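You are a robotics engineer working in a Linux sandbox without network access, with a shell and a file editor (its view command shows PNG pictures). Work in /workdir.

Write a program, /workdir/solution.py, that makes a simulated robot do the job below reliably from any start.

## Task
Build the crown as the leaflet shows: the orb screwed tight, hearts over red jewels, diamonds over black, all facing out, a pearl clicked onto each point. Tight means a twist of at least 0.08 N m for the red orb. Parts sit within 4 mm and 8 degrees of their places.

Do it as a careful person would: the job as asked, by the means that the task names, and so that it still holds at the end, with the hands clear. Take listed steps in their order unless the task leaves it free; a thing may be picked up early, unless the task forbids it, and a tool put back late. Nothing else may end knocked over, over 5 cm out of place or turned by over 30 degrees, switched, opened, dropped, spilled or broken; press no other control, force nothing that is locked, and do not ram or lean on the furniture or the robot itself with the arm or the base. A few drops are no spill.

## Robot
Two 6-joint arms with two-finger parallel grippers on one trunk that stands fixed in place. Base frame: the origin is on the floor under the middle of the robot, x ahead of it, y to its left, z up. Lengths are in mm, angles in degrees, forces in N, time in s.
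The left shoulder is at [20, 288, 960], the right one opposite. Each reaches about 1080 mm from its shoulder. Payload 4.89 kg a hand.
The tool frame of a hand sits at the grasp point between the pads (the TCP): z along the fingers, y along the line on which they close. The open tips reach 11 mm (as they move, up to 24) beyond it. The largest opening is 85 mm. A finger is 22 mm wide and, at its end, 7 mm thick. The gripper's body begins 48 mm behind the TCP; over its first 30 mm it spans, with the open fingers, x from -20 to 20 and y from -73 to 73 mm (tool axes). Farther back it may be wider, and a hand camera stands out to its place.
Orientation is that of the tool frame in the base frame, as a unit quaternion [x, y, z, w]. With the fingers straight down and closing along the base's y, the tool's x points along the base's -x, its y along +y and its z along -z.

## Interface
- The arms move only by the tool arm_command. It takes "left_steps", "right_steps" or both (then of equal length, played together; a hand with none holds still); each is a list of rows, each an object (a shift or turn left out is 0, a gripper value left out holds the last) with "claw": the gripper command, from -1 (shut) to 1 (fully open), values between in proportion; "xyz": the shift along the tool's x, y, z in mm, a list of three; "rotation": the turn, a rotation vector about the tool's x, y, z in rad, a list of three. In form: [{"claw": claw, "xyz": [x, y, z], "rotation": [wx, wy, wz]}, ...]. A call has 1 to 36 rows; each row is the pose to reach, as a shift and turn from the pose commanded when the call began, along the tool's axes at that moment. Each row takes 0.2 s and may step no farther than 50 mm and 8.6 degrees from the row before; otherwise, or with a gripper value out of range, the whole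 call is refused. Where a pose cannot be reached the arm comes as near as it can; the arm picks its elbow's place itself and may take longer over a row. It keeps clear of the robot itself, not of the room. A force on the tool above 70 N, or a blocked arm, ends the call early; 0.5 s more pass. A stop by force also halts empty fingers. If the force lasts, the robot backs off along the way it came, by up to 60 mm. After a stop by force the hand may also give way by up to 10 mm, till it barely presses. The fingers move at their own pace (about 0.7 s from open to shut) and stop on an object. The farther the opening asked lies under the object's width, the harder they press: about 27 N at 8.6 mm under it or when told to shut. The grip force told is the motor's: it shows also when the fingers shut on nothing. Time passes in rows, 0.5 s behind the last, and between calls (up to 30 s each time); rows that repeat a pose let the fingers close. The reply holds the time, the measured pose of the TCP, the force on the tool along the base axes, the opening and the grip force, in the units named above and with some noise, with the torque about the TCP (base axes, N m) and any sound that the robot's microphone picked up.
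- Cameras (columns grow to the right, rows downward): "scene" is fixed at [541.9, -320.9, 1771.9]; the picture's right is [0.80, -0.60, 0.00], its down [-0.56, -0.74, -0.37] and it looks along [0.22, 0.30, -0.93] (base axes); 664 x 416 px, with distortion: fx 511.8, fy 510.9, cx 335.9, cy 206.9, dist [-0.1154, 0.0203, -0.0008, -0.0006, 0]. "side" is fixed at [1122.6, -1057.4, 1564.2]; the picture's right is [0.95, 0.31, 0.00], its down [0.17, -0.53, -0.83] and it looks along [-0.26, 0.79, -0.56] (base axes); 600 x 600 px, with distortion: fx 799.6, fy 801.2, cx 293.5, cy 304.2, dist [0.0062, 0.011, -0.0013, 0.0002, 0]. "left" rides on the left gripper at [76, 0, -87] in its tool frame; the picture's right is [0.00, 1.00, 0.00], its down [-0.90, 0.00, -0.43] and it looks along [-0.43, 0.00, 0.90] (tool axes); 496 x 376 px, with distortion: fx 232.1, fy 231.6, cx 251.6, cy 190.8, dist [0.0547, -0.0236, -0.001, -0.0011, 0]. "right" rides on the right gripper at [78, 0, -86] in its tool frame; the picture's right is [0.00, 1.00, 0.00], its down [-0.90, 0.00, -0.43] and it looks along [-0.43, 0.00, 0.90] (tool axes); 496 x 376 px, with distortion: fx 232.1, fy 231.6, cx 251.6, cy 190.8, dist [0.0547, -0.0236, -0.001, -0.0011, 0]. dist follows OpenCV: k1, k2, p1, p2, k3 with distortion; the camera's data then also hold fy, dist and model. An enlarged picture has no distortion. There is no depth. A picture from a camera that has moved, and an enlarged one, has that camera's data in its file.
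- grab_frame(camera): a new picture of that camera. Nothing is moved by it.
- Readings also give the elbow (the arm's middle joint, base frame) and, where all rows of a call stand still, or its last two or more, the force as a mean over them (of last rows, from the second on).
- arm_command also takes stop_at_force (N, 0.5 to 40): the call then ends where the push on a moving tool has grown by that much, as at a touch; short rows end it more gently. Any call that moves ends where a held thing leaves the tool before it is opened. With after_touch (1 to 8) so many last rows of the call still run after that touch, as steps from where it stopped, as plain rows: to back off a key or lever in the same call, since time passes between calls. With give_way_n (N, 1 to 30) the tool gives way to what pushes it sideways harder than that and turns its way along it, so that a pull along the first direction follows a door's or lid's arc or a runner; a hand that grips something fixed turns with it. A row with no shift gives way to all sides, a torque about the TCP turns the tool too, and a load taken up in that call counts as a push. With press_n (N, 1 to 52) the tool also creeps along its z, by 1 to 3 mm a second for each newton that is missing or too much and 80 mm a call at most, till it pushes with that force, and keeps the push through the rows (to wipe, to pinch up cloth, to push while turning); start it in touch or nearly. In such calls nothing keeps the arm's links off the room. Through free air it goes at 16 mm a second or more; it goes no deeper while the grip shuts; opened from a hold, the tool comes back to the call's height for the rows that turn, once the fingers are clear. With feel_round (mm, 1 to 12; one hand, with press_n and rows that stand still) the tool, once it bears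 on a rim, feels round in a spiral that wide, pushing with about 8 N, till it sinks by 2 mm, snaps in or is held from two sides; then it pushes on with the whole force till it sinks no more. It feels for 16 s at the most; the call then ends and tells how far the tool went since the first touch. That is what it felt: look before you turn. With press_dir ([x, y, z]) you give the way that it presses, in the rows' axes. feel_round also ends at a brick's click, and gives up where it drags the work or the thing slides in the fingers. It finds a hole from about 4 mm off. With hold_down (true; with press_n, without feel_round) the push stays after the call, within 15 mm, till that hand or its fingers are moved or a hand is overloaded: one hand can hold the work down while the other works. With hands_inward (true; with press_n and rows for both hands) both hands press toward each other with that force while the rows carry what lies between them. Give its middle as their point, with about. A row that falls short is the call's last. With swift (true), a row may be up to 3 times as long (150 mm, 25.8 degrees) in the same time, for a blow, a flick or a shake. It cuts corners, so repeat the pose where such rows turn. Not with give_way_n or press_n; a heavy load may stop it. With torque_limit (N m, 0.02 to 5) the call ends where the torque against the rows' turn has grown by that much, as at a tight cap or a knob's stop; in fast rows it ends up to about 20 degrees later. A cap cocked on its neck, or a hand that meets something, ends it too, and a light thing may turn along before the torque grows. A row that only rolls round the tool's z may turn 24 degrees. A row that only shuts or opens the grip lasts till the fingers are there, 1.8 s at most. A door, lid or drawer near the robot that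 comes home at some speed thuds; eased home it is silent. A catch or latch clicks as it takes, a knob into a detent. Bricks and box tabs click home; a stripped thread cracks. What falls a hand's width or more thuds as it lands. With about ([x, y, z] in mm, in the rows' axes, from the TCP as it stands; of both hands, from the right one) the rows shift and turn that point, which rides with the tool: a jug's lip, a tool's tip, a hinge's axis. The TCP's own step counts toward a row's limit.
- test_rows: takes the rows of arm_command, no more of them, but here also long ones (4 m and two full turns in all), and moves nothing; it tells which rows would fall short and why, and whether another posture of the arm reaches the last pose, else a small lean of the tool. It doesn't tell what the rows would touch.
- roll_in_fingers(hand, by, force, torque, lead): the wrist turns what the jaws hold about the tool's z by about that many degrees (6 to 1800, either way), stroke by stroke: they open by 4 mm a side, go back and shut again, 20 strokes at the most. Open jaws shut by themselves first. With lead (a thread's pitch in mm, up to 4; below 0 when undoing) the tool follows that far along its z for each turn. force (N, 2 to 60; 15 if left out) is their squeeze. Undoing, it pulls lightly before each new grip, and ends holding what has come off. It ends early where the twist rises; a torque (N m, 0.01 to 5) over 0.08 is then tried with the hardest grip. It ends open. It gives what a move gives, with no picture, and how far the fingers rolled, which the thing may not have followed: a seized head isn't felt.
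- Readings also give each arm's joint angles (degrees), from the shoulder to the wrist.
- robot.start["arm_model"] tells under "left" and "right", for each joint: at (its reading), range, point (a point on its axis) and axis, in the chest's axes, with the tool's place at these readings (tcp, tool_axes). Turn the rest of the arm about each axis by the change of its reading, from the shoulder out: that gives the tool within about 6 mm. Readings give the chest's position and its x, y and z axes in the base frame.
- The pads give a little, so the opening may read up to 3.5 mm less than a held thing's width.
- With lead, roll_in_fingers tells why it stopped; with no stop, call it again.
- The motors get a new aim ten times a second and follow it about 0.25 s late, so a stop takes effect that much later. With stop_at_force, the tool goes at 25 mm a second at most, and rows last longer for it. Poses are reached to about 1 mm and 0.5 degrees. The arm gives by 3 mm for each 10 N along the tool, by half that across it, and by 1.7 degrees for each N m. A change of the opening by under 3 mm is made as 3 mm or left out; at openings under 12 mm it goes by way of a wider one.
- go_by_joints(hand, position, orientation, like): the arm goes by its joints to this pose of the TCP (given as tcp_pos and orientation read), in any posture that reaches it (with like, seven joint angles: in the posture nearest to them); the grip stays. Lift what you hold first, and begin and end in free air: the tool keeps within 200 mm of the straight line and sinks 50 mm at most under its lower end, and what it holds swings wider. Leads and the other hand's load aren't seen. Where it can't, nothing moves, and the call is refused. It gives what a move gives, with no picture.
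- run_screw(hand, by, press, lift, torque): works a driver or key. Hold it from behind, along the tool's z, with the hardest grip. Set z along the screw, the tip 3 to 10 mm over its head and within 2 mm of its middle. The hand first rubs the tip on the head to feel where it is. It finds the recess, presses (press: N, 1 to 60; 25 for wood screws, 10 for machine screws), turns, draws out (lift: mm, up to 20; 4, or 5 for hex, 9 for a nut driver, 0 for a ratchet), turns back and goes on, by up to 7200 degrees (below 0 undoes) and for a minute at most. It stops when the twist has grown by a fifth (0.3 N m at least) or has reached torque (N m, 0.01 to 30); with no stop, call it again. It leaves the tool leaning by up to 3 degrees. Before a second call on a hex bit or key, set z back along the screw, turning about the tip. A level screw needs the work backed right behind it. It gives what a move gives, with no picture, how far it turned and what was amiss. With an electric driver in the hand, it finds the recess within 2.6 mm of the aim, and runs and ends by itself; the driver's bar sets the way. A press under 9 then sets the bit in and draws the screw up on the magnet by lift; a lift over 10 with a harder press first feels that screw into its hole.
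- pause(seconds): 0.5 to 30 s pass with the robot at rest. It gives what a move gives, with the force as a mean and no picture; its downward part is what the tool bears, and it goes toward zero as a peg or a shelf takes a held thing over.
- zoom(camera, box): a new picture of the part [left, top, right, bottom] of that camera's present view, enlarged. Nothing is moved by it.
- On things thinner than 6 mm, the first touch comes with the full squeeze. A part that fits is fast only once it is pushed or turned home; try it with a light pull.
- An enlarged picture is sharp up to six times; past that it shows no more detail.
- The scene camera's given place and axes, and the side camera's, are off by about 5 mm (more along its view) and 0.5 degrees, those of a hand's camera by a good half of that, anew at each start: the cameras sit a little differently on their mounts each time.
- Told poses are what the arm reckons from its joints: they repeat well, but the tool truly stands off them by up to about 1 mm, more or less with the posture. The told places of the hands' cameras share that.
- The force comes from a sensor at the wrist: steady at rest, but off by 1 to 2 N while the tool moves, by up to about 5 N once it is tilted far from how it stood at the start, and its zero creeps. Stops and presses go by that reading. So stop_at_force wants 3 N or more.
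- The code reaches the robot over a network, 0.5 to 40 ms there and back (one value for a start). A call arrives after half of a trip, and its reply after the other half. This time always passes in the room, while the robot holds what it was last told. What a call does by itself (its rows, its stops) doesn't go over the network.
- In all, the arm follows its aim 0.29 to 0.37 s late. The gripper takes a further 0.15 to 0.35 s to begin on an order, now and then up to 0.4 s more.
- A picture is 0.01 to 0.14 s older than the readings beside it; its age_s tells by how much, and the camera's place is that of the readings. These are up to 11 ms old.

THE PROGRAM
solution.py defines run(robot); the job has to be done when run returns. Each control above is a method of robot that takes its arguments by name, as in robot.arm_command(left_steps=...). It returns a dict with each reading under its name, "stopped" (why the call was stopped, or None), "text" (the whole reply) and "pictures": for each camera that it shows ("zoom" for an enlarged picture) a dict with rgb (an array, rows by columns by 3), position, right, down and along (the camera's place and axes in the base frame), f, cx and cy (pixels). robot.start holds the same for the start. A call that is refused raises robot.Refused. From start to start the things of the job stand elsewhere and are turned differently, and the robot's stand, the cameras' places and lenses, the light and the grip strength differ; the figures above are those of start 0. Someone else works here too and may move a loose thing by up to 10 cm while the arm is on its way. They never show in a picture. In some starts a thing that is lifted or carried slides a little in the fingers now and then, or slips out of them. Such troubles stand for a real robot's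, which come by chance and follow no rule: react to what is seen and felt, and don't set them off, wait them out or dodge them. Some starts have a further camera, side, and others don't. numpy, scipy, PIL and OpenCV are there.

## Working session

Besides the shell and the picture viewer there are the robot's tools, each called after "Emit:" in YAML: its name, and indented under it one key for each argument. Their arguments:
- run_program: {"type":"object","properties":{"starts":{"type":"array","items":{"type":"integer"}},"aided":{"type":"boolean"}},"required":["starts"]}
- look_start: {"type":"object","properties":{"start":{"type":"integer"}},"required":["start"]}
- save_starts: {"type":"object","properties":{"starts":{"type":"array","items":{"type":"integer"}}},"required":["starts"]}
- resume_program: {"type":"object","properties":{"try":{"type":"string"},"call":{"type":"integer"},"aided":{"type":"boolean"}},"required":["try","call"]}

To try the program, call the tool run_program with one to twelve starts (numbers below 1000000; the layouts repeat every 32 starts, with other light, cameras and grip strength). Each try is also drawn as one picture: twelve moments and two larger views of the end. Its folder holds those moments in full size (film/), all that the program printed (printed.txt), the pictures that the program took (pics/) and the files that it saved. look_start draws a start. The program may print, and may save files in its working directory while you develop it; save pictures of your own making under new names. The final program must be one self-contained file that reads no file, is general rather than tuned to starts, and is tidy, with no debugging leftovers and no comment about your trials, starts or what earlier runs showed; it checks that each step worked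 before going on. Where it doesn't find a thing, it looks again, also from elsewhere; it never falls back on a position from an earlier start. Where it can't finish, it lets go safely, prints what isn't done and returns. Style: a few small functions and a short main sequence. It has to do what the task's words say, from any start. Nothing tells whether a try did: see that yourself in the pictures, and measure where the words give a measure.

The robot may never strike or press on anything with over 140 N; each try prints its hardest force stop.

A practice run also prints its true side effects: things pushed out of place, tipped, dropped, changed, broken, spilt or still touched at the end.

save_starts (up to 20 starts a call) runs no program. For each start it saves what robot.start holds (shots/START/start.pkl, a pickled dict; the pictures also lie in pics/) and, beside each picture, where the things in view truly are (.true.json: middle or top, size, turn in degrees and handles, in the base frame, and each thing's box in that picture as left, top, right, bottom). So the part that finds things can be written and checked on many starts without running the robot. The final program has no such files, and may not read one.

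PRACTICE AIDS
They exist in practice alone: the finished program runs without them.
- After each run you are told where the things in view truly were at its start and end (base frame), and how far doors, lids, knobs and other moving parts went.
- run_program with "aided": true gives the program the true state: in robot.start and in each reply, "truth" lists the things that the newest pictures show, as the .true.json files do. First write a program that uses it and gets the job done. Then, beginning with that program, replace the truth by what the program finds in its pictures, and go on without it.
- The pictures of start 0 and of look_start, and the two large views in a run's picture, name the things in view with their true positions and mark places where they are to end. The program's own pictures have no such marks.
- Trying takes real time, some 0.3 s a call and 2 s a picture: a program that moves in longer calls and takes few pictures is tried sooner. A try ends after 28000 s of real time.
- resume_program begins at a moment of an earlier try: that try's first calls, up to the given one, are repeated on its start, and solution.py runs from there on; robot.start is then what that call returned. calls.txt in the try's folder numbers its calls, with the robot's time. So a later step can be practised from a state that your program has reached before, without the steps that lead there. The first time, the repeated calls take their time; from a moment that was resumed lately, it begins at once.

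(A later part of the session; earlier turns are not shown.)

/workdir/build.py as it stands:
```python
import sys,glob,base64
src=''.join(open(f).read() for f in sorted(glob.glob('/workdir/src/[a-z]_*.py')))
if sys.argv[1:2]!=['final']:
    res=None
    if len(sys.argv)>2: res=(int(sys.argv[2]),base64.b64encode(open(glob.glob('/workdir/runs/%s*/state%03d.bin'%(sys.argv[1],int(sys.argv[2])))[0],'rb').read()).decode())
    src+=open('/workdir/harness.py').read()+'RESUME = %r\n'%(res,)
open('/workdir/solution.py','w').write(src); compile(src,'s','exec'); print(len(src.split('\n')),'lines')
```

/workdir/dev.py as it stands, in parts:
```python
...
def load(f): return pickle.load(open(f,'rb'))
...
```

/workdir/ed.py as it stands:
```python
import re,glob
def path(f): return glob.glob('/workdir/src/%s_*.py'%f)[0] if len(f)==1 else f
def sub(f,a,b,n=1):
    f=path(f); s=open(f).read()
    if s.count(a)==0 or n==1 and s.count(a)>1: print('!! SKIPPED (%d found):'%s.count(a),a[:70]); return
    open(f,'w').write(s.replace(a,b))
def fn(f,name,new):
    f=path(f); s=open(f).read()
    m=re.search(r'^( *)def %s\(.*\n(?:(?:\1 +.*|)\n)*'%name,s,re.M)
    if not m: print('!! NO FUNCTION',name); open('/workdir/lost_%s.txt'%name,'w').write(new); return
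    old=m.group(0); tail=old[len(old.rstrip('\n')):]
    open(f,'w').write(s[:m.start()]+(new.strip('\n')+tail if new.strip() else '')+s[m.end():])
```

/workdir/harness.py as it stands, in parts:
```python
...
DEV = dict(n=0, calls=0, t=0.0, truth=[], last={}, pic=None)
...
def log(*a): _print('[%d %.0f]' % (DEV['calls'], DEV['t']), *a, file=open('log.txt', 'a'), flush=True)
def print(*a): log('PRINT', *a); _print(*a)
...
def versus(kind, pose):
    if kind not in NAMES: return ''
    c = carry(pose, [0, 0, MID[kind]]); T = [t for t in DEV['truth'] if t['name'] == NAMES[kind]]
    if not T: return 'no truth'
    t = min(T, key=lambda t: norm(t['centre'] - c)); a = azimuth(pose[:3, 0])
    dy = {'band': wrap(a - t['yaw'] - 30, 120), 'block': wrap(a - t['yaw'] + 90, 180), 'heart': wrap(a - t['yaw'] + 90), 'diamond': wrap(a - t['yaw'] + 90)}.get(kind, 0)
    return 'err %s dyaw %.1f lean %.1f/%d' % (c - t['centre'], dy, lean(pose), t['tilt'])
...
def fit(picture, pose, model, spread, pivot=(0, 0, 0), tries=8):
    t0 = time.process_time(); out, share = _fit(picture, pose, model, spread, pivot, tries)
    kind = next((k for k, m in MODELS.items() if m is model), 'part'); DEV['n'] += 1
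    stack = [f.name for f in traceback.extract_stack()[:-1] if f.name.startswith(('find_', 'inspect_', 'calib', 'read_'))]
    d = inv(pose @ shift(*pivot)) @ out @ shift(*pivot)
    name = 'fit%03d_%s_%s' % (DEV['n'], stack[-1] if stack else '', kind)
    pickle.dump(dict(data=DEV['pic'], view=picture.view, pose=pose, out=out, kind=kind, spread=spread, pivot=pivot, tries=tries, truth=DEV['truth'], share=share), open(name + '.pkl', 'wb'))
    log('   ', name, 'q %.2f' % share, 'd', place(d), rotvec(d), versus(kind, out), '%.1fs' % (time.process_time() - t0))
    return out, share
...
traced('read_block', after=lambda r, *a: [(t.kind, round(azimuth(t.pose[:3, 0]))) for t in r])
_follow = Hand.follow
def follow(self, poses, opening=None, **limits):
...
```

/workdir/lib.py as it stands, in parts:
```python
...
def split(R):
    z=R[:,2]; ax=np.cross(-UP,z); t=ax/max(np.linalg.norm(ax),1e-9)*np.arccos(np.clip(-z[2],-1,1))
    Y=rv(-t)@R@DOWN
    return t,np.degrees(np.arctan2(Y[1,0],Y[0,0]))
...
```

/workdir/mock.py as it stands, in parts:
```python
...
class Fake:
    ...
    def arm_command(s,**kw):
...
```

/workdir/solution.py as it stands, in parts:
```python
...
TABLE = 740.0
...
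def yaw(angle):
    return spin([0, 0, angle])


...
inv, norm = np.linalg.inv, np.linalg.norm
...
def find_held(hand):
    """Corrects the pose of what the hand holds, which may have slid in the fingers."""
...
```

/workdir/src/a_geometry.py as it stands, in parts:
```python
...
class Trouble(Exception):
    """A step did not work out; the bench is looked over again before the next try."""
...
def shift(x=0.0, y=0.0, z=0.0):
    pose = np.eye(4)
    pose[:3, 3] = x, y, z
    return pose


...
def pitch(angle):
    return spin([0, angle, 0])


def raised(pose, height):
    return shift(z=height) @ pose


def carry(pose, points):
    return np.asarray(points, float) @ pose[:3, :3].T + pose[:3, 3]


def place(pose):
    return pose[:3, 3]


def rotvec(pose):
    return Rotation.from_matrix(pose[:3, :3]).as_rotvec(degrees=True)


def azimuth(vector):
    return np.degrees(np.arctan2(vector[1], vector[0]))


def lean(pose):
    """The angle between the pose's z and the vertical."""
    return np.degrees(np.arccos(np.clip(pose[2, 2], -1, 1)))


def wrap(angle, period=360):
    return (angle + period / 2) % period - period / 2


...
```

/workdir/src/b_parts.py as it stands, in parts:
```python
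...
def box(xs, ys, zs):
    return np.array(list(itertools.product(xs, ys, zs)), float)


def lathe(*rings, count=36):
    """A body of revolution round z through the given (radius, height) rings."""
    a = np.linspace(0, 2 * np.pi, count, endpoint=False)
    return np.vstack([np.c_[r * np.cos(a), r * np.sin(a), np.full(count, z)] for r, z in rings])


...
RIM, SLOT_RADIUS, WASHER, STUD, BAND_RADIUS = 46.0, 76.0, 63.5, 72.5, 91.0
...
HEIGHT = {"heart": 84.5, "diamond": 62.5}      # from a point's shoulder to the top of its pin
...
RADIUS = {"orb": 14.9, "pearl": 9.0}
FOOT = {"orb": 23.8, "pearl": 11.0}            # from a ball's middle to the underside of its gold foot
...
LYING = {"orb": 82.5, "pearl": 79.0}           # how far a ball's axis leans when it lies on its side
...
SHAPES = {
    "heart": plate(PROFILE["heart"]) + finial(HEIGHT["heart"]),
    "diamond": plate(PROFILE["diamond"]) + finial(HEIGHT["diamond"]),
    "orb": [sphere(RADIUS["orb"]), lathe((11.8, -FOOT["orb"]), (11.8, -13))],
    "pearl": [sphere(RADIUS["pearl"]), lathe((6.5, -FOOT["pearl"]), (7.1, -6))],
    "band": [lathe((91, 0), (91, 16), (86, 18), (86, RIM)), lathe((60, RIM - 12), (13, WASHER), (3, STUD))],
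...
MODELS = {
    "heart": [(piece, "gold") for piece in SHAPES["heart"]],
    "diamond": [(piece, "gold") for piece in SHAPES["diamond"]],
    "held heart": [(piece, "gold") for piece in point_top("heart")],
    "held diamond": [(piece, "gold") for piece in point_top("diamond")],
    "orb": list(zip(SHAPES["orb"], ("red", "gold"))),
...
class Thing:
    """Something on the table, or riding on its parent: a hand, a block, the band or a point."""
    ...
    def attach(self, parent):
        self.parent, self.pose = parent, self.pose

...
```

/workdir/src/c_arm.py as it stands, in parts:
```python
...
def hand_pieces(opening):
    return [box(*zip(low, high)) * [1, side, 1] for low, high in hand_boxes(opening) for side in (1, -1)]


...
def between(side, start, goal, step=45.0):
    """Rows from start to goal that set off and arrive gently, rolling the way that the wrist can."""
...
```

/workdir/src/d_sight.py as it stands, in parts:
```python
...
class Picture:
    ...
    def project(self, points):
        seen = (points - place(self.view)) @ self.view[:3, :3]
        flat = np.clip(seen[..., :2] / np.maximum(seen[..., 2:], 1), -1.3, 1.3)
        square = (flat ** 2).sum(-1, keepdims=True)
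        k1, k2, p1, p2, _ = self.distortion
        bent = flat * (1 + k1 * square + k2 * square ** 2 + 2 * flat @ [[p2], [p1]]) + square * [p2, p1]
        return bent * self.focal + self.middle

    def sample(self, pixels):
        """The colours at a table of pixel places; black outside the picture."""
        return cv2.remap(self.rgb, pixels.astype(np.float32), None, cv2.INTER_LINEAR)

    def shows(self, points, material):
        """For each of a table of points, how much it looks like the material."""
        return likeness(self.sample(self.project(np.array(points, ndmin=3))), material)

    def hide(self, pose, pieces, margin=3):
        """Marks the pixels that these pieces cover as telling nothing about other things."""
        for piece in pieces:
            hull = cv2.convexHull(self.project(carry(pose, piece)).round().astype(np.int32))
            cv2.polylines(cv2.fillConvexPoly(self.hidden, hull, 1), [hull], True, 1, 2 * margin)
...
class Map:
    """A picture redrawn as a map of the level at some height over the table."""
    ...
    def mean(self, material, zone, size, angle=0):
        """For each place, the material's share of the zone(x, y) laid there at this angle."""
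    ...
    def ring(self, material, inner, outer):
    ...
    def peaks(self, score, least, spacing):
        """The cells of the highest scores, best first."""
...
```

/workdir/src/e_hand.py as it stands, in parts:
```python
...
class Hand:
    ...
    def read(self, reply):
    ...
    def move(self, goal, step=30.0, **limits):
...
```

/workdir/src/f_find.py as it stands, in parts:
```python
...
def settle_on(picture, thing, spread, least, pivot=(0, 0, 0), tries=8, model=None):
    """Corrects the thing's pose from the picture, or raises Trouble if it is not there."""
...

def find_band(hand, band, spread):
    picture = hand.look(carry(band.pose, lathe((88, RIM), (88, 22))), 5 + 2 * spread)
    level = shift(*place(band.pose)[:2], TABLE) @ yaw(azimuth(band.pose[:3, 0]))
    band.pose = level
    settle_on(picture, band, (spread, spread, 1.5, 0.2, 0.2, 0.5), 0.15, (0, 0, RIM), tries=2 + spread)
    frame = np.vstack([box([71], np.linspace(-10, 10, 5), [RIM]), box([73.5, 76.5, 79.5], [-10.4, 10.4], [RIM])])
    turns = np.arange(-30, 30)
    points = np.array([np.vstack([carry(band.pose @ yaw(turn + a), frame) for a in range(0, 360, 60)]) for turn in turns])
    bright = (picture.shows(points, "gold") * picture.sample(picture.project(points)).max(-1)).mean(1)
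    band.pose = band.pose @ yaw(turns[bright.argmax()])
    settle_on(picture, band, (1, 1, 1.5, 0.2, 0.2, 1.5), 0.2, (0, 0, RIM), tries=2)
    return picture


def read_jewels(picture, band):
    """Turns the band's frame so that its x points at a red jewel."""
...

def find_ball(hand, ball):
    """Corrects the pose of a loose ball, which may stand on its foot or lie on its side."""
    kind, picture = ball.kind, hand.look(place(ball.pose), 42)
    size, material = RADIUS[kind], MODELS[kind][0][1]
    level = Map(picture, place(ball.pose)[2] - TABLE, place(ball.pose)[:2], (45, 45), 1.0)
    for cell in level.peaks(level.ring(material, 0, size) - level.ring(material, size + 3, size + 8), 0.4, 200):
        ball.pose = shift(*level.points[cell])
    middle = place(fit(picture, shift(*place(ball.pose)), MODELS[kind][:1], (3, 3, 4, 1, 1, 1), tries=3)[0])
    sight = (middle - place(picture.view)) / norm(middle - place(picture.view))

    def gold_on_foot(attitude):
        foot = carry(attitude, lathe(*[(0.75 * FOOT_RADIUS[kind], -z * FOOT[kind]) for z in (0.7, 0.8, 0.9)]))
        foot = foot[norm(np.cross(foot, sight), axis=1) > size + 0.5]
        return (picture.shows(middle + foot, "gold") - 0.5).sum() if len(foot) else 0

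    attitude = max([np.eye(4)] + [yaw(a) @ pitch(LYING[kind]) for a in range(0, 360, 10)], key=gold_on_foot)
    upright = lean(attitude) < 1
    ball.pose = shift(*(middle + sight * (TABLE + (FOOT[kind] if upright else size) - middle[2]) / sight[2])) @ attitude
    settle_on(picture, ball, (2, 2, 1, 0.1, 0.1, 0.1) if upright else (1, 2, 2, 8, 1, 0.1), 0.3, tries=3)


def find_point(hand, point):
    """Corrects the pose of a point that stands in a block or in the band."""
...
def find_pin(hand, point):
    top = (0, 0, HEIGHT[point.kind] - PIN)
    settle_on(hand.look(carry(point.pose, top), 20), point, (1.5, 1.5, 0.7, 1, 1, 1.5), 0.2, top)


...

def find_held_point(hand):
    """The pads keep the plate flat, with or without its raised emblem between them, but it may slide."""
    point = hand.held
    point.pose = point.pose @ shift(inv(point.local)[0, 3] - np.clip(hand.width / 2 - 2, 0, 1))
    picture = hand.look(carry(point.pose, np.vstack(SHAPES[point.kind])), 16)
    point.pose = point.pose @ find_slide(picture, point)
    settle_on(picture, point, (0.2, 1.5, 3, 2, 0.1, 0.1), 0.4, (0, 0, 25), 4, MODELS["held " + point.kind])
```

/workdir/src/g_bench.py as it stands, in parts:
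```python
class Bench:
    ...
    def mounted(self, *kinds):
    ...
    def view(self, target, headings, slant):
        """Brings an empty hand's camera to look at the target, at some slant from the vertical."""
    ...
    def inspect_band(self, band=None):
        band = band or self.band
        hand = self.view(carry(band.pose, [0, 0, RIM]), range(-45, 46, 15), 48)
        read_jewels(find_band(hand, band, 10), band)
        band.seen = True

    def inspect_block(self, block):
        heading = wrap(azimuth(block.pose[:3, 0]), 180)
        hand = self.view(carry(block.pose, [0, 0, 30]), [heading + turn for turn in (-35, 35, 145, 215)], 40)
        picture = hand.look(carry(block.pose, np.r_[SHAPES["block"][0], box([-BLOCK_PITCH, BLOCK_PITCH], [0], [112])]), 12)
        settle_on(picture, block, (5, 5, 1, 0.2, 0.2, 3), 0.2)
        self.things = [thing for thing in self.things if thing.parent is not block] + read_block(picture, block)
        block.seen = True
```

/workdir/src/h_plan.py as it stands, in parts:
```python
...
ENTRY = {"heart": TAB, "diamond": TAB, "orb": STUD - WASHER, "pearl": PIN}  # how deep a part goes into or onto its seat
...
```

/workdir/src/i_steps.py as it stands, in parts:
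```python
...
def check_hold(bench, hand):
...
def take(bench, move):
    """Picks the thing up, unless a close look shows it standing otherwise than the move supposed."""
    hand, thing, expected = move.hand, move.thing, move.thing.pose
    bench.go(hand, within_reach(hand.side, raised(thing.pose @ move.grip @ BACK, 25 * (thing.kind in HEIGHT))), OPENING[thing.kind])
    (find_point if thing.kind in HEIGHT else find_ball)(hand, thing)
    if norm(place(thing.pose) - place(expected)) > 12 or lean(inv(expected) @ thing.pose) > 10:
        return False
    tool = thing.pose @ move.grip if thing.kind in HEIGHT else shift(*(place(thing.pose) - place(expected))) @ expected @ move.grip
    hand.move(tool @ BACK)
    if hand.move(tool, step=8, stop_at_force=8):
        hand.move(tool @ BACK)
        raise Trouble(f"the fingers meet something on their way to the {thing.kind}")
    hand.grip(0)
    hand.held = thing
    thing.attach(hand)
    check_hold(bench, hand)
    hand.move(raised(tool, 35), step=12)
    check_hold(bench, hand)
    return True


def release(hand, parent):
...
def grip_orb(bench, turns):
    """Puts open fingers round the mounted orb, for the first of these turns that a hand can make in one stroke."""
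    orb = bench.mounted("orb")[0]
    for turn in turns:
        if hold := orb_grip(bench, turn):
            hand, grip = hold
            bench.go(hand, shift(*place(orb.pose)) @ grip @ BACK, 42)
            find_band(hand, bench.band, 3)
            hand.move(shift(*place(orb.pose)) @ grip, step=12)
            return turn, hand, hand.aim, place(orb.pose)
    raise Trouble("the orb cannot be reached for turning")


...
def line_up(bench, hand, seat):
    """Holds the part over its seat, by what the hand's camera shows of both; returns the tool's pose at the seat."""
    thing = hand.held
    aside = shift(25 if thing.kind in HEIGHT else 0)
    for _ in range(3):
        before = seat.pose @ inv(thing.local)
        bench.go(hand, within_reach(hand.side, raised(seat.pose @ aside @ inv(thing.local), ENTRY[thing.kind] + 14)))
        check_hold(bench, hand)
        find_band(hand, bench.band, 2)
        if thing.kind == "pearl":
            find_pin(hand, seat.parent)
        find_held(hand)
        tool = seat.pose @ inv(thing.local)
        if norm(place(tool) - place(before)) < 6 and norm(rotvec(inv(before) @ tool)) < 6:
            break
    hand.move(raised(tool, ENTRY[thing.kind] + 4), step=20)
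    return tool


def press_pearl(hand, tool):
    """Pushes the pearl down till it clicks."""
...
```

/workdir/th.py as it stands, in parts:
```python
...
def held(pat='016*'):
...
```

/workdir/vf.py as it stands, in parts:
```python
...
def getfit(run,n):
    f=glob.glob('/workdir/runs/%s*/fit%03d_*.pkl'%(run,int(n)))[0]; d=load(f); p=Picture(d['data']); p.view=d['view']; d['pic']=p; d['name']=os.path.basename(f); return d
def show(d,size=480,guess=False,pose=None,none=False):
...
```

```bash
cd /workdir; cat > p.py <<'E'
from ed import *
sub('a','''def wrap(''','''def levelled(pose, height=0.0):
    """The pose set upright at this height over the table."""
    return shift(*place(pose)[:2], TABLE + height) @ yaw(azimuth(pose[:3, 0]))


def wrap(''')
fn('f','find_band','''
def find_band(hand, band, riders, spread):
    """Corrects the band's pose; the riders are the things that stand on it or are held before it."""
    picture = hand.look(carry(band.pose, lathe((88, RIM), (88, 22))), 5 + 2 * spread)
    picture.hide(hand.pose, hand_pieces(hand.width)[:10])
    band.pose = levelled(band.pose)
    if spread > 3:
        settle_on(picture, band, (spread, spread, 1, 0.2, 0.2, 0.5), 0.15, (0, 0, RIM), tries=12)
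        frame = np.r_[box([71], np.linspace(-10, 10, 5), [RIM]), box([73.5, 76.5, 79.5], [-10.4, 10.4], [RIM])]
        turns = np.arange(-30, 30)
        marks = np.array([np.vstack([carry(band.pose @ yaw(turn + a), frame) for a in range(0, 360, 60)]) for turn in turns])
        bright = (picture.shows(marks, "gold") * picture.sample(picture.project(marks)).max(-1)).mean(1)
        band.pose = band.pose @ yaw(turns[bright.argmax()])
    for thing in riders:
        picture.hide(thing.pose, SHAPES[thing.kind])
    settle_on(picture, band, (2, 2, 1, 0.2, 0.2, 3), 0.35, (0, 0, RIM), tries=4)
    return picture
''')
fn('f','find_ball','''
def find_ball(hand, ball):
    """Corrects the pose of a loose ball, which may stand on its foot or lie on its side."""
    kind, picture = ball.kind, hand.look(place(ball.pose), 42)
    size, material = RADIUS[kind], MODELS[kind][0][1]
    picture.hide(hand.pose, hand_pieces(hand.width)[:4], 0)
    level = Map(picture, place(ball.pose)[2] - TABLE, place(ball.pose)[:2], (45, 45), 1.0)
    cells = level.peaks(level.ring(material, 0, size) - level.ring(material, size + 3, size + 8), 0.4, 20)
    rough = min([level.points[cell] for cell in cells], key=lambda p: norm(p - place(ball.pose)), default=place(ball.pose))
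    sight = place(fit(picture, shift(*rough), MODELS[kind][:1], (3, 3, 4, 1, 1, 1), tries=3)[0]) - place(picture.view)

    def resting(height):
        return shift(*(place(picture.view) + sight * (TABLE + height - picture.view[2, 3]) / sight[2]))

    fits = [fit(picture, resting(FOOT[kind]), MODELS[kind], (1.5, 1.5, 0.7, 0.1, 0.1, 0.1), tries=2)]
    fits += [fit(picture, resting(size) @ yaw(a) @ pitch(LYING[kind]), MODELS[kind], (0.7, 1.5, 1.5, 10, 0.5, 0.1), tries=1)
             for a in range(0, 360, 20)]
    pose, share = max(fits, key=lambda result: result[1] + 0.04 * result[0][:3, 2] @ ball.pose[:3, 2])
    if share < 0.35:
        raise Trouble(f"the {kind} is not where it was expected")
    ball.pose = pose
''')
sub('f','''def find_held_point(hand):''','''def find_held_ball(hand):
    """The pads keep a ball midway between them, but it may sink or turn; its sides cannot be made out."""
    ball = hand.held
    ball.local = shift(y=-ball.local[1, 3]) @ ball.local
    picture = hand.look(place(ball.pose), FOOT[ball.kind] + 6)
    picture.hide(hand.pose, hand_pieces(hand.width - 2)[:2], 4)
    facing = inv(yaw(azimuth(hand.pose[:3, 1]) - 90)) @ ball.pose
    turn = yaw(azimuth(facing[:3, 0])) if lean(ball.pose) < 45 else np.eye(4)
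    ball.pose = ball.pose @ inv(turn)
    settle_on(picture, ball, (0.4, 0.2, 2, 2, 2, 0.1), 0.3, tries=4)


def find_held_point(hand):''')
sub('g','read_jewels(find_band(hand, band, 10), band)','''picture = find_band(hand, band, self.mounted("orb", *HEIGHT), 10)
        if not self.mounted(*HEIGHT):
            read_jewels(picture, band)''')
sub('g','''        settle_on(picture, block, (5, 5, 1, 0.2, 0.2, 3), 0.2)
''','''        settle_on(picture, block, (5, 5, 0.2, 0.1, 0.1, 3), 0.2)
        block.pose = levelled(block.pose)
''')
sub('i','find_band(hand, bench.band, 3)','find_band(hand, bench.band, bench.mounted("orb", *HEIGHT), 3)')
sub('i','''        find_band(hand, bench.band, 2)
        if thing.kind == "pearl":
            find_pin(hand, seat.parent)
        find_held(hand)
''','''        (find_held_point if thing.kind in HEIGHT else find_held_ball)(hand)
        if thing.kind == "pearl":
            find_pin(hand, seat.parent)
        else:
            find_band(hand, bench.band, bench.mounted("orb", *HEIGHT) + [thing], 2)
''')
sub('i','''    thing.attach(hand)
    check_hold(bench, hand)
    hand.move(raised''','''    thing.attach(hand)
    if thing.kind in HEIGHT:
        thing.local = inv(move.grip)
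    check_hold(bench, hand)
    hand.move(raised''')
sub('f','''    settle_on(hand.look(carry(point.pose, top), 20), point, (1.5, 1.5, 0.7, 1, 1, 1.5), 0.2, top)''','''    picture = hand.look(carry(point.pose, top), 20)
    picture.hide(hand.pose, hand_pieces(hand.width)[:4])
    picture.hide(hand.held.pose, SHAPES["pearl"])
    settle_on(picture, point, (2, 2, 0.5, 1, 1, 1.5), 0.3, top)''')
sub('/workdir/harness.py',"kind = next((k for k, m in MODELS.items() if m is model), 'part'); DEV['n'] += 1","kind = next((k.split()[-1] for k, m in MODELS.items() if m is model), 'part')\n    if traceback.extract_stack()[-2].name in ('find_ball', '<listcomp>', '<dictcomp>', 'read_block'): return out, share\n    DEV['n'] += 1")
sub('/workdir/harness.py',"_follow = Hand.follow","""def logged(name):
    f = globals()[name]
    def g(hand, thing):
        DEV['n'] += 1; d = dict(pose=thing.pose, kind=thing.kind, hand=hand.pose, width=hand.width, mount=hand.mount, share=0)
        try: return f(hand, thing)
        finally:
            d.update(out=thing.pose, data=DEV['pic'], view=hand.lens.view, truth=DEV['truth']); n = 'fit%03d_%s_%s' % (DEV['n'], name, thing.kind)
            pickle.dump(d, open(n + '.pkl', 'wb')); log('   ', n, versus(thing.kind, thing.pose))
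    globals()[name] = g
logged('find_ball')
_follow = Hand.follow""")
sub('/workdir/harness.py',"truth=DEV['truth'], share=share)","truth=DEV['truth'], share=share, hidden=picture.hidden)")
sub('/workdir/vf.py',"p.view=d['view']; d['pic']=p;","p.view=d['view']; p.hidden=d.get('hidden',p.hidden); d['pic']=p;")
E
python3 p.py; cat > tb.py <<'E'
from vf import *
class H:
    def __init__(s,d):
        s.d=d; s.pose=d['view']@inv(shift(76,0,-87)@np.array([[0,-.9,-.43,0],[1,0,0,0],[0,-.43,.9,0],[0,0,0,1]])); s.width=60
    def look(s,*a): p=Picture(s.d['data']); p.view=s.d['view']; return p
for f in sorted(glob.glob('runs/016*/fit*_find_ball_[op][re]*.pkl'))[::2]:
    d=load(f); k=d['kind']; b=Thing(k,shift(*place(d['pose']))); t=min([t for t in d['truth'] if k in t['name']],key=lambda t:norm(t['centre']-place(b.pose)))
    t0=time.time()
    try: find_ball(H(d),b); print(f[9:24],k,carry(b.pose,[0,0,{'orb':-4.4,'pearl':-1}[k]])-t['centre'],'%.0f/%d'%(lean(b.pose),t['tilt']),'%.0f'%wrap(azimuth(-b.pose[:3,2])-t['yaw']),'%.1fs'%(time.time()-t0))
    except Trouble as e: print(f,e)
E
export OMP_NUM_THREADS=1; python3 tb.py
```

```text
start33/fit020_ orb [1.17 0.52 1.01] 83/83 -0 0.8s
start33/fit024_ orb [0.99 0.57 1.22] 0/0 -43 0.7s
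start33/fit028_ orb [0.81 0.45 1.49] 0/0 -52 0.6s
start33/fit032_ orb [0.98 0.56 1.27] 0/0 -59 0.6s
start33/fit036_ orb [1.13 0.54 1.27] 0/0 -57 0.7s
start33/fit040_ orb [0.94 0.39 1.42] 0/0 -41 0.7s
start33/fit044_ orb [0.99 0.65 1.34] 0/0 -57 0.7s
start36/fit022_ orb [-0.31  0.16  0.35] 82/83 1 0.6s
start36/fit026_ orb [-0.03  0.85  0.45] 83/83 9 0.7s
start36/fit030_ orb [-0.02  0.39  0.36] 82/83 1 0.6s
start37/fit020_ orb [0.22 0.   0.53] 83/83 -0 0.8s
start37/fit024_ orb [-0.58 -0.66  0.7 ] 0/0 82 0.7s
start37/fit028_ orb [-0.78 -1.04  0.43] 0/0 83 0.7s
start37/fit032_ orb [-0.72 -1.05  0.4 ] 0/0 84 0.8s
start37/fit036_ orb [-0.91 -0.93  0.45] 0/0 83 0.8s
start37/fit040_ orb [-0.71 -0.8   0.6 ] 0/0 84 0.7s
start37/fit044_ orb [-0.76 -0.99  0.51] 0/0 80 0.7s
start41/fit022_ orb [-0.39 -0.1   1.06] 83/83 0 0.7s
start43/fit020_ orb [ 0.11 -0.42  0.47] 83/83 -1 0.7s
start43/fit024_ orb [-0.8  -0.71  0.49] 0/0 -49 0.7s
start67/fit022_ orb [-0.43  0.01  0.61] 82/83 0 0.6s
start67/fit076_ pearl [-0.42 -0.65 -0.53] 0/0 20 0.4s
```

```bash
cd /workdir; cat > p.py <<'E'
from ed import *
sub('f','''    facing = inv(yaw(azimuth(hand.pose[:3, 1]) - 90)) @ ball.pose
    turn = yaw(azimuth(facing[:3, 0])) if lean(ball.pose) < 45 else np.eye(4)
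    ball.pose = ball.pose @ inv(turn)
    settle_on(picture, ball, (0.4, 0.2, 2, 2, 2, 0.1), 0.3, tries=4)''','''    settle_on(picture, ball, (0.3, 0.3, 2, 2, 2, 0.1), 0.3, tries=4)''')
sub('/workdir/build.py',"src+=open('/workdir/harness.py').read()+'RESUME = %r\\n'%(res,)","src+=open('/workdir/harness.py').read()+'RESUME = %r\\n'%(res,)+(open(os.environ['X']).read() if os.environ.get('X') else '')")
sub('/workdir/build.py',"import sys,glob,base64","import sys,glob,base64,os")
E
python3 p.py; cat > x1.py <<'E'

XN = collections.Counter()
def raw(hand, poses, **kw):
    steps = [inv(hand.aim) @ p for p in poses]
    r = hand.robot.arm_command(**{hand.name + '_steps': [{'xyz': place(s).tolist(), 'rotation': np.radians(rotvec(s)).tolist()} for s in steps]}, **kw)
    hand.read(r); hand.aim = hand.pose
    return r
def strategy(hand, tool, s, kind):
    e = ENTRY[kind]; t0 = DEV['t']; txt = ''
    if s == 1:
        _follow(hand, between(hand.side, hand.aim, raised(tool, -2), 3) + [raised(tool, -2)], stop_at_force=12)
    if s == 2:
        _follow(hand, between(hand.side, hand.aim, raised(tool, e + 1), 3))
        r = raw(hand, [hand.aim] * 2, press_n=22 if kind == 'pearl' else 9, feel_round=3, press_dir=(-hand.aim[2, :3]).tolist())
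        txt = [l for l in r['text'].split('\n') if not l.startswith(('left_', 'right_', 't:', 'chest'))]
    if s == 3:
        if _follow(hand, between(hand.side, hand.aim, raised(tool, -2), 3) + [raised(tool, -2)], stop_at_force=5):
            z = (place(hand.pose) - place(tool))[2]; txt = 'first %.1f' % z
            if z > e - 3:
                for r in (0.9, 1.8):
                    _follow(hand, [shift(r * np.cos(a), r * np.sin(a), z - 2) @ tool for a in np.linspace(0, 2 * np.pi, 9)] + [raised(tool, z - 2)] * 2)
                    z2 = (place(hand.pose) - place(tool))[2]; txt += ' r%.1f z %.1f F %s' % (r, z2, hand.force)
                    if not _follow(hand, between(hand.side, hand.aim, raised(tool, -2), 3) + [raised(tool, -2)], stop_at_force=5) or (place(hand.pose) - place(tool))[2] < e - 3: break
    log('RESULT', kind, 'S%d' % s, 'off', place(hand.pose) - place(tool), 'F', hand.force, '%.0fs' % (DEV['t'] - t0), txt)
    return (place(hand.pose) - place(tool))[2]
_put_on = put_on
def put_on(bench, hand, seat):
    thing = hand.held; k = thing.kind; XN[k] += 1; seed = int(bench.band.pose[0, 3] // 7)
    if k != 'pearl' and XN[k] == 1:
        for off, s in itertools.product([(0, 0), (0.8, 0), (-1.1, 0.8), (0.3, -1.8), (2, 1.5)], (1, 2, 3)):
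            tool = line_up(bench, hand, seat); tool = shift(*(seat.pose[:3, :2] @ off)) @ tool
            hand.move(raised(tool, ENTRY[k] + 4)); log('TRY', k, off)
            strategy(hand, tool, s, k)
            hand.move(raised(tool, ENTRY[k] + 8), step=8)
    for n in range(4):
        tool = line_up(bench, hand, seat); s = 1 if n == 0 else 2
        if k == 'pearl':
            off, s = [((0, 0), 1), ((0, 0), 2), ((0.8, 0), 1), ((1, 1), 2), ((0, 1.5), 1), ((-1.5, 0), 3)][XN[k] - 1] if n == 0 else ((0, 0), 1)
            tool = shift(*off) @ tool; hand.move(raised(tool, ENTRY[k] + 4)); log('TRY', k, off)
        z = strategy(hand, tool, s, k); snapped = 'snap' in hand.report
        if z < ENTRY[k] - 2:
            if k == 'pearl' and not snapped: press_pearl(hand, tool)
            release(hand, seat.parent); thing.pose = seat.pose
            if k in HEIGHT: find_point(hand, thing)
            return
        hand.move(raised(tool, ENTRY[k] + 8), step=8)
    raise Trouble('no go')
E
X=x1.py python3 build.py; git add -A >/dev/null; git commit -qm wip
```

```text
1327 lines
bash: git: command not found
bash: git: command not found
```

Emit:
run_program:
  starts: [33,67,37,43]
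  aided: true

```text
start 33: the program ran to its end; ended at 196 s after 81 calls; force stops 0; side effects: crown orb is still touched; picture: runs/017_start33/film.png
truly, at the start (base frame, mm): crown band middle [796.0, -54.0, 776.0], turned 123.0 degrees; tall heart point middle [748.0, 140.0, 799.0], turned -90.0 degrees; short diamond point middle [755.0, -276.0, 788.0], turned -86.0 degrees; tall heart point middle [888.0, 140.0, 799.0], turned -90.0 degrees; short diamond point middle [818.0, 140.0, 788.0], turned -90.0 degrees; tall heart point middle [895.0, -266.0, 799.0], turned -86.0 degrees; short diamond point middle [825.0, -271.0, 788.0], turned -86.0 degrees; pearl middle [929.0, 269.0, 750.0], turned -126.0 degrees; pearl middle [727.0, -349.0, 750.0], turned -100.0 degrees; pearl middle [951.0, 78.0, 750.0], turned -118.0 degrees; pearl middle [808.0, -480.0, 750.0], turned -83.0 degrees; pearl middle [698.0, 240.0, 750.0], turned 62.0 degrees; pearl middle [863.0, -369.0, 750.0], turned 79.0 degrees; red orb middle [752.0, 219.0, 754.0], turned -178.0 degrees; slotted block middle [818.0, 140.0, 753.0], turned -90.0 degrees; slotted block middle [825.0, -271.0, 753.0], turned -86.0 degrees
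truly, at the end (base frame, mm): crown band middle [370.0, 502.0, 1029.0], turned 180.0 degrees; tall heart point middle [750.0, 164.0, 800.0], turned -98.0 degrees; short diamond point middle [755.0, -276.0, 788.0], turned -86.0 degrees; tall heart point middle [885.0, 146.0, 799.0], turned -98.0 degrees; short diamond point middle [816.0, 155.0, 788.0], turned -98.0 degrees; tall heart point middle [895.0, -266.0, 799.0], turned -86.0 degrees; short diamond point middle [825.0, -271.0, 788.0], turned -86.0 degrees; pearl middle [929.0, 269.0, 750.0], turned -126.0 degrees; pearl middle [727.0, -349.0, 750.0], turned -100.0 degrees; pearl middle [951.0, 78.0, 750.0], turned -118.0 degrees; pearl middle [808.0, -480.0, 750.0], turned -83.0 degrees; pearl middle [698.0, 240.0, 750.0], turned 62.0 degrees; pearl middle [863.0, -369.0, 750.0], turned 79.0 degrees; red orb middle [380.0, 502.0, 1078.0], turned 169.0 degrees
Trouble: the orb is not where it was expected
Trouble: the orb is not where it was expected
Trouble: the orb is not where it was expected
Trouble: the orb is not where it was expected
Trouble: the orb is not where it was expected
Trouble: the orb is not where it was expected
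Not done: ['orb', 'screw', 'heart', 'heart', 'heart', 'diamond', 'diamond', 'diamond', 'pearl', 'pearl', 'pearl', 'pearl', 'pearl', 'pearl']

start 67: the program ran to its end; ended at 213 s after 85 calls; force stops 0; side effects: crown orb is still touched; picture: runs/017_start67/film.png
truly, at the start (base frame, mm): crown band middle [734.0, 4.0, 776.0], turned 162.0 degrees; tall heart point middle [729.0, 201.0, 799.0], turned -86.0 degrees; short diamond point middle [708.0, -166.0, 788.0], turned -97.0 degrees; tall heart point middle [869.0, 210.0, 799.0], turned -86.0 degrees; short diamond point middle [799.0, 206.0, 788.0], turned -86.0 degrees; tall heart point middle [847.0, -184.0, 799.0], turned -97.0 degrees; short diamond point middle [777.0, -175.0, 788.0], turned -97.0 degrees; pearl middle [848.0, 336.0, 750.0], turned 122.0 degrees; pearl middle [812.0, -364.0, 750.0], turned 85.0 degrees; pearl middle [650.0, 233.0, 750.0], turned -12.0 degrees; pearl middle [899.0, 44.0, 750.0], turned -33.0 degrees; pearl middle [751.0, 384.0, 750.0], turned 17.0 degrees; pearl middle [665.0, -331.0, 750.0], turned 151.0 degrees; red orb middle [951.0, -294.0, 754.0], turned 20.0 degrees; slotted block middle [799.0, 206.0, 753.0], turned -86.0 degrees; slotted block middle [777.0, -175.0, 753.0], turned -97.0 degrees
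truly, at the end (base frame, mm): crown band middle [368.0, 500.0, 1030.0], turned -175.0 degrees; tall heart point middle [729.0, 201.0, 799.0], turned -86.0 degrees; short diamond point middle [708.0, -166.0, 788.0], turned -97.0 degrees; tall heart point middle [869.0, 210.0, 799.0], turned -86.0 degrees; short diamond point middle [799.0, 206.0, 788.0], turned -86.0 degrees; tall heart point middle [847.0, -184.0, 799.0], turned -97.0 degrees; short diamond point middle [777.0, -175.0, 788.0], turned -97.0 degrees; pearl middle [848.0, 336.0, 750.0], turned 122.0 degrees; pearl middle [812.0, -364.0, 750.0], turned 85.0 degrees; pearl middle [650.0, 233.0, 750.0], turned -12.0 degrees; pearl middle [899.0, 44.0, 750.0], turned -33.0 degrees; pearl middle [751.0, 384.0, 750.0], turned 17.0 degrees; pearl middle [665.0, -331.0, 750.0], turned 151.0 degrees; red orb middle [378.0, 499.0, 1078.0], turned -145.0 degrees
Trouble: the orb is not where it was expected
Trouble: the orb is not where it was expected
Trouble: the orb is not where it was expected
Trouble: the orb is not where it was expected
Trouble: the orb is not where it was expected
Trouble: the orb is not where it was expected
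Not done: ['orb', 'screw', 'heart', 'heart', 'heart', 'diamond', 'diamond', 'diamond', 'pearl', 'pearl', 'pearl', 'pearl', 'pearl', 'pearl']

start 37: the program ran to its end; ended at 187 s after 80 calls; force stops 0; side effects: crown orb is still touched; picture: runs/017_start37/film.png
truly, at the start (base frame, mm): crown band middle [769.0, -62.0, 776.0], turned -33.0 degrees; tall heart point middle [599.0, 19.0, 799.0], turned -33.0 degrees; short diamond point middle [881.0, -228.0, 788.0], turned -44.0 degrees; tall heart point middle [675.0, 136.0, 799.0], turned -33.0 degrees; short diamond point middle [637.0, 77.0, 788.0], turned -33.0 degrees; tall heart point middle [979.0, -128.0, 799.0], turned -44.0 degrees; short diamond point middle [930.0, -178.0, 788.0], turned -44.0 degrees; pearl middle [372.0, 47.0, 750.0], turned 140.0 degrees; pearl middle [547.0, -215.0, 750.0], turned 135.0 degrees; pearl middle [546.0, 127.0, 750.0], turned 69.0 degrees; pearl middle [803.0, -238.0, 750.0], turned -26.0 degrees; pearl middle [468.0, -22.0, 750.0], turned 170.0 degrees; pearl middle [1068.0, -321.0, 750.0], turned 30.0 degrees; red orb middle [558.0, -94.0, 754.0], turned 175.0 degrees; slotted block middle [637.0, 77.0, 753.0], turned -33.0 degrees
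truly, at the end (base frame, mm): crown band middle [368.0, -501.0, 1029.0], turned -60.0 degrees; tall heart point middle [599.0, 19.0, 799.0], turned -33.0 degrees; short diamond point middle [881.0, -228.0, 788.0], turned -44.0 degrees; tall heart point middle [675.0, 136.0, 799.0], turned -33.0 degrees; short diamond point middle [637.0, 77.0, 788.0], turned -33.0 degrees; tall heart point middle [979.0, -128.0, 799.0], turned -44.0 degrees; short diamond point middle [930.0, -178.0, 788.0], turned -44.0 degrees; pearl middle [372.0, 47.0, 750.0], turned 140.0 degrees; pearl middle [547.0, -215.0, 750.0], turned 135.0 degrees; pearl middle [546.0, 127.0, 750.0], turned 69.0 degrees; pearl middle [803.0, -238.0, 750.0], turned -26.0 degrees; pearl middle [468.0, -22.0, 750.0], turned 170.0 degrees; pearl middle [1068.0, -321.0, 750.0], turned 30.0 degrees; red orb middle [378.0, -501.0, 1077.0], turned -173.0 degrees
Trouble: the orb is not where it was expected
Trouble: the orb is not where it was expected
Trouble: the orb is not where it was expected
Trouble: the orb is not where it was expected
Trouble: the orb is not where it was expected
Trouble: the orb is not where it was expected
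Not done: ['orb', 'screw', 'heart', 'heart', 'heart', 'diamond', 'diamond', 'diamond', 'pearl', 'pearl', 'pearl', 'pearl', 'pearl', 'pearl']

start 43: the program ran to its end; ended at 180 s after 79 calls; force stops 0; side effects: crown orb is still touched; picture: runs/017_start43/film.png
truly, at the start (base frame, mm): crown band middle [778.0, -95.0, 776.0], turned 41.0 degrees; tall heart point middle [582.0, -9.0, 799.0], turned -32.0 degrees; short diamond point middle [752.0, -371.0, 788.0], turned -55.0 degrees; tall heart point middle [656.0, 110.0, 799.0], turned -32.0 degrees; short diamond point middle [619.0, 51.0, 788.0], turned -32.0 degrees; tall heart point middle [867.0, -292.0, 799.0], turned -55.0 degrees; short diamond point middle [809.0, -332.0, 788.0], turned -55.0 degrees; pearl middle [610.0, -179.0, 750.0], turned -41.0 degrees; pearl middle [971.0, -446.0, 750.0], turned -153.0 degrees; pearl middle [622.0, 212.0, 750.0], turned -101.0 degrees; pearl middle [1052.0, -355.0, 750.0], turned -123.0 degrees; pearl middle [676.0, -177.0, 750.0], turned 67.0 degrees; pearl middle [979.0, -93.0, 750.0], turned 95.0 degrees; red orb middle [527.0, -100.0, 754.0], turned 178.0 degrees; slotted block middle [619.0, 51.0, 753.0], turned -32.0 degrees; slotted block middle [809.0, -332.0, 753.0], turned -55.0 degrees
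truly, at the end (base frame, mm): crown band middle [369.0, -500.0, 1030.0], turned 25.0 degrees; tall heart point middle [582.0, -9.0, 799.0], turned -32.0 degrees; short diamond point middle [752.0, -371.0, 788.0], turned -55.0 degrees; tall heart point middle [656.0, 110.0, 799.0], turned -32.0 degrees; short diamond point middle [619.0, 51.0, 788.0], turned -32.0 degrees; tall heart point middle [867.0, -292.0, 799.0], turned -55.0 degrees; short diamond point middle [809.0, -332.0, 788.0], turned -55.0 degrees; pearl middle [610.0, -179.0, 750.0], turned -41.0 degrees; pearl middle [971.0, -446.0, 750.0], turned -153.0 degrees; pearl middle [622.0, 212.0, 750.0], turned -101.0 degrees; pearl middle [1052.0, -355.0, 750.0], turned -123.0 degrees; pearl middle [676.0, -177.0, 750.0], turned 67.0 degrees; pearl middle [979.0, -93.0, 750.0], turned 95.0 degrees; red orb middle [379.0, -501.0, 1079.0], turned 173.0 degrees
Trouble: the orb is not where it was expected
Trouble: the orb is not where it was expected
Trouble: the orb is not where it was expected
Trouble: the orb is not where it was expected
Trouble: the orb is not where it was expected
Trouble: the orb is not where it was expected
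Not done: ['orb', 'screw', 'heart', 'heart', 'heart', 'diamond', 'diamond', 'diamond', 'pearl', 'pearl', 'pearl', 'pearl', 'pearl', 'pearl']
```

```bash
cd /workdir; ls; wc -l src/*; ls runs; cat x1.py
```

```text
b1.pkl
b2.pkl
b2.py
b3.pkl
b3.py
b4.py
build.py
bundle.py
cal_run.py
calset.pkl
calv.py
dev.py
e1.py
e2.py
e3.py
e4.py
e5.py
e6.py
e7.py
ed.py
harness.py
kin.py
lg.py
lib.py
m0.txt
m1.txt
mk.py
mock.py
model.py
mont.py
p.py
pics
rect.py
runs
shots
solution.py
src
st3.py
st4.py
start0
study.py
study2.py
t2.py
t3.py
t4.py
t5.py
t6.py
t7.py
t8.py
t_survey.py
tb.py
th.py
th2.py
truth.py
tv.py
v
vf.py
x1.py
   82 src/a_geometry.py
  123 src/b_parts.py
   98 src/c_arm.py
  167 src/d_sight.py
   88 src/e_hand.py
  167 src/f_find.py
  116 src/g_bench.py
  102 src/h_plan.py
  221 src/i_steps.py
 1164 total
003_start0
004_start0
005_start3
006_start3
007_start25
008_start25
009_start25
010_start25
011_start25
012_start25
013_start3
014_start3
015_start35
015_start39
015_start50
015_start56
016_start33
016_start36
016_start37
016_start41
016_start43
016_start67
017_start33
017_start37
017_start43
017_start67

XN = collections.Counter()
def raw(hand, poses, **kw):
    steps = [inv(hand.aim) @ p for p in poses]
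    r = hand.robot.arm_command(**{hand.name + '_steps': [{'xyz': place(s).tolist(), 'rotation': np.radians(rotvec(s)).tolist()} for s in steps]}, **kw)
    hand.read(r); hand.aim = hand.pose
    return r
def strategy(hand, tool, s, kind):
    e = ENTRY[kind]; t0 = DEV['t']; txt = ''
    if s == 1:
        _follow(hand, between(hand.side, hand.aim, raised(tool, -2), 3) + [raised(tool, -2)], stop_at_force=12)
    if s == 2:
        _follow(hand, between(hand.side, hand.aim, raised(tool, e + 1), 3))
        r = raw(hand, [hand.aim] * 2, press_n=22 if kind == 'pearl' else 9, feel_round=3, press_dir=(-hand.aim[2, :3]).tolist())
        txt = [l for l in r['text'].split('\n') if not l.startswith(('left_', 'right_', 't:', 'chest'))]
    if s == 3:
        if _follow(hand, between(hand.side, hand.aim, raised(tool, -2), 3) + [raised(tool, -2)], stop_at_force=5):
            z = (place(hand.pose) - place(tool))[2]; txt = 'first %.1f' % z
            if z > e - 3:
                for r in (0.9, 1.8):
                    _follow(hand, [shift(r * np.cos(a), r * np.sin(a), z - 2) @ tool for a in np.linspace(0, 2 * np.pi, 9)] + [raised(tool, z - 2)] * 2)
                    z2 = (place(hand.pose) - place(tool))[2]; txt += ' r%.1f z %.1f F %s' % (r, z2, hand.force)
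                    if not _follow(hand, between(hand.side, hand.aim, raised(tool, -2), 3) + [raised(tool, -2)], stop_at_force=5) or (place(hand.pose) - place(tool))[2] < e - 3: break
    log('RESULT', kind, 'S%d' % s, 'off', place(hand.pose) - place(tool), 'F', hand.force, '%.0fs' % (DEV['t'] - t0), txt)
    return (place(hand.pose) - place(tool))[2]
_put_on = put_on
def put_on(bench, hand, seat):
    thing = hand.held; k = thing.kind; XN[k] += 1; seed = int(bench.band.pose[0, 3] // 7)
    if k != 'pearl' and XN[k] == 1:
        for off, s in itertools.product([(0, 0), (0.8, 0), (-1.1, 0.8), (0.3, -1.8), (2, 1.5)], (1, 2, 3)):
            tool = line_up(bench, hand, seat); tool = shift(*(seat.pose[:3, :2] @ off)) @ tool
            hand.move(raised(tool, ENTRY[k] + 4)); log('TRY', k, off)
            strategy(hand, tool, s, k)
            hand.move(raised(tool, ENTRY[k] + 8), step=8)
    for n in range(4):
        tool = line_up(bench, hand, seat); s = 1 if n == 0 else 2
        if k == 'pearl':
            off, s = [((0, 0), 1), ((0, 0), 2), ((0.8, 0), 1), ((1, 1), 2), ((0, 1.5), 1), ((-1.5, 0), 3)][XN[k] - 1] if n == 0 else ((0, 0), 1)
            tool = shift(*off) @ tool; hand.move(raised(tool, ENTRY[k] + 4)); log('TRY', k, off)
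        z = strategy(hand, tool, s, k); snapped = 'snap' in hand.report
        if z < ENTRY[k] - 2:
            if k == 'pearl' and not snapped: press_pearl(hand, tool)
            release(hand, seat.parent); thing.pose = seat.pose
            if k in HEIGHT: find_point(hand, thing)
            return
        hand.move(raised(tool, ENTRY[k] + 8), step=8)
    raise Trouble('no go')
```

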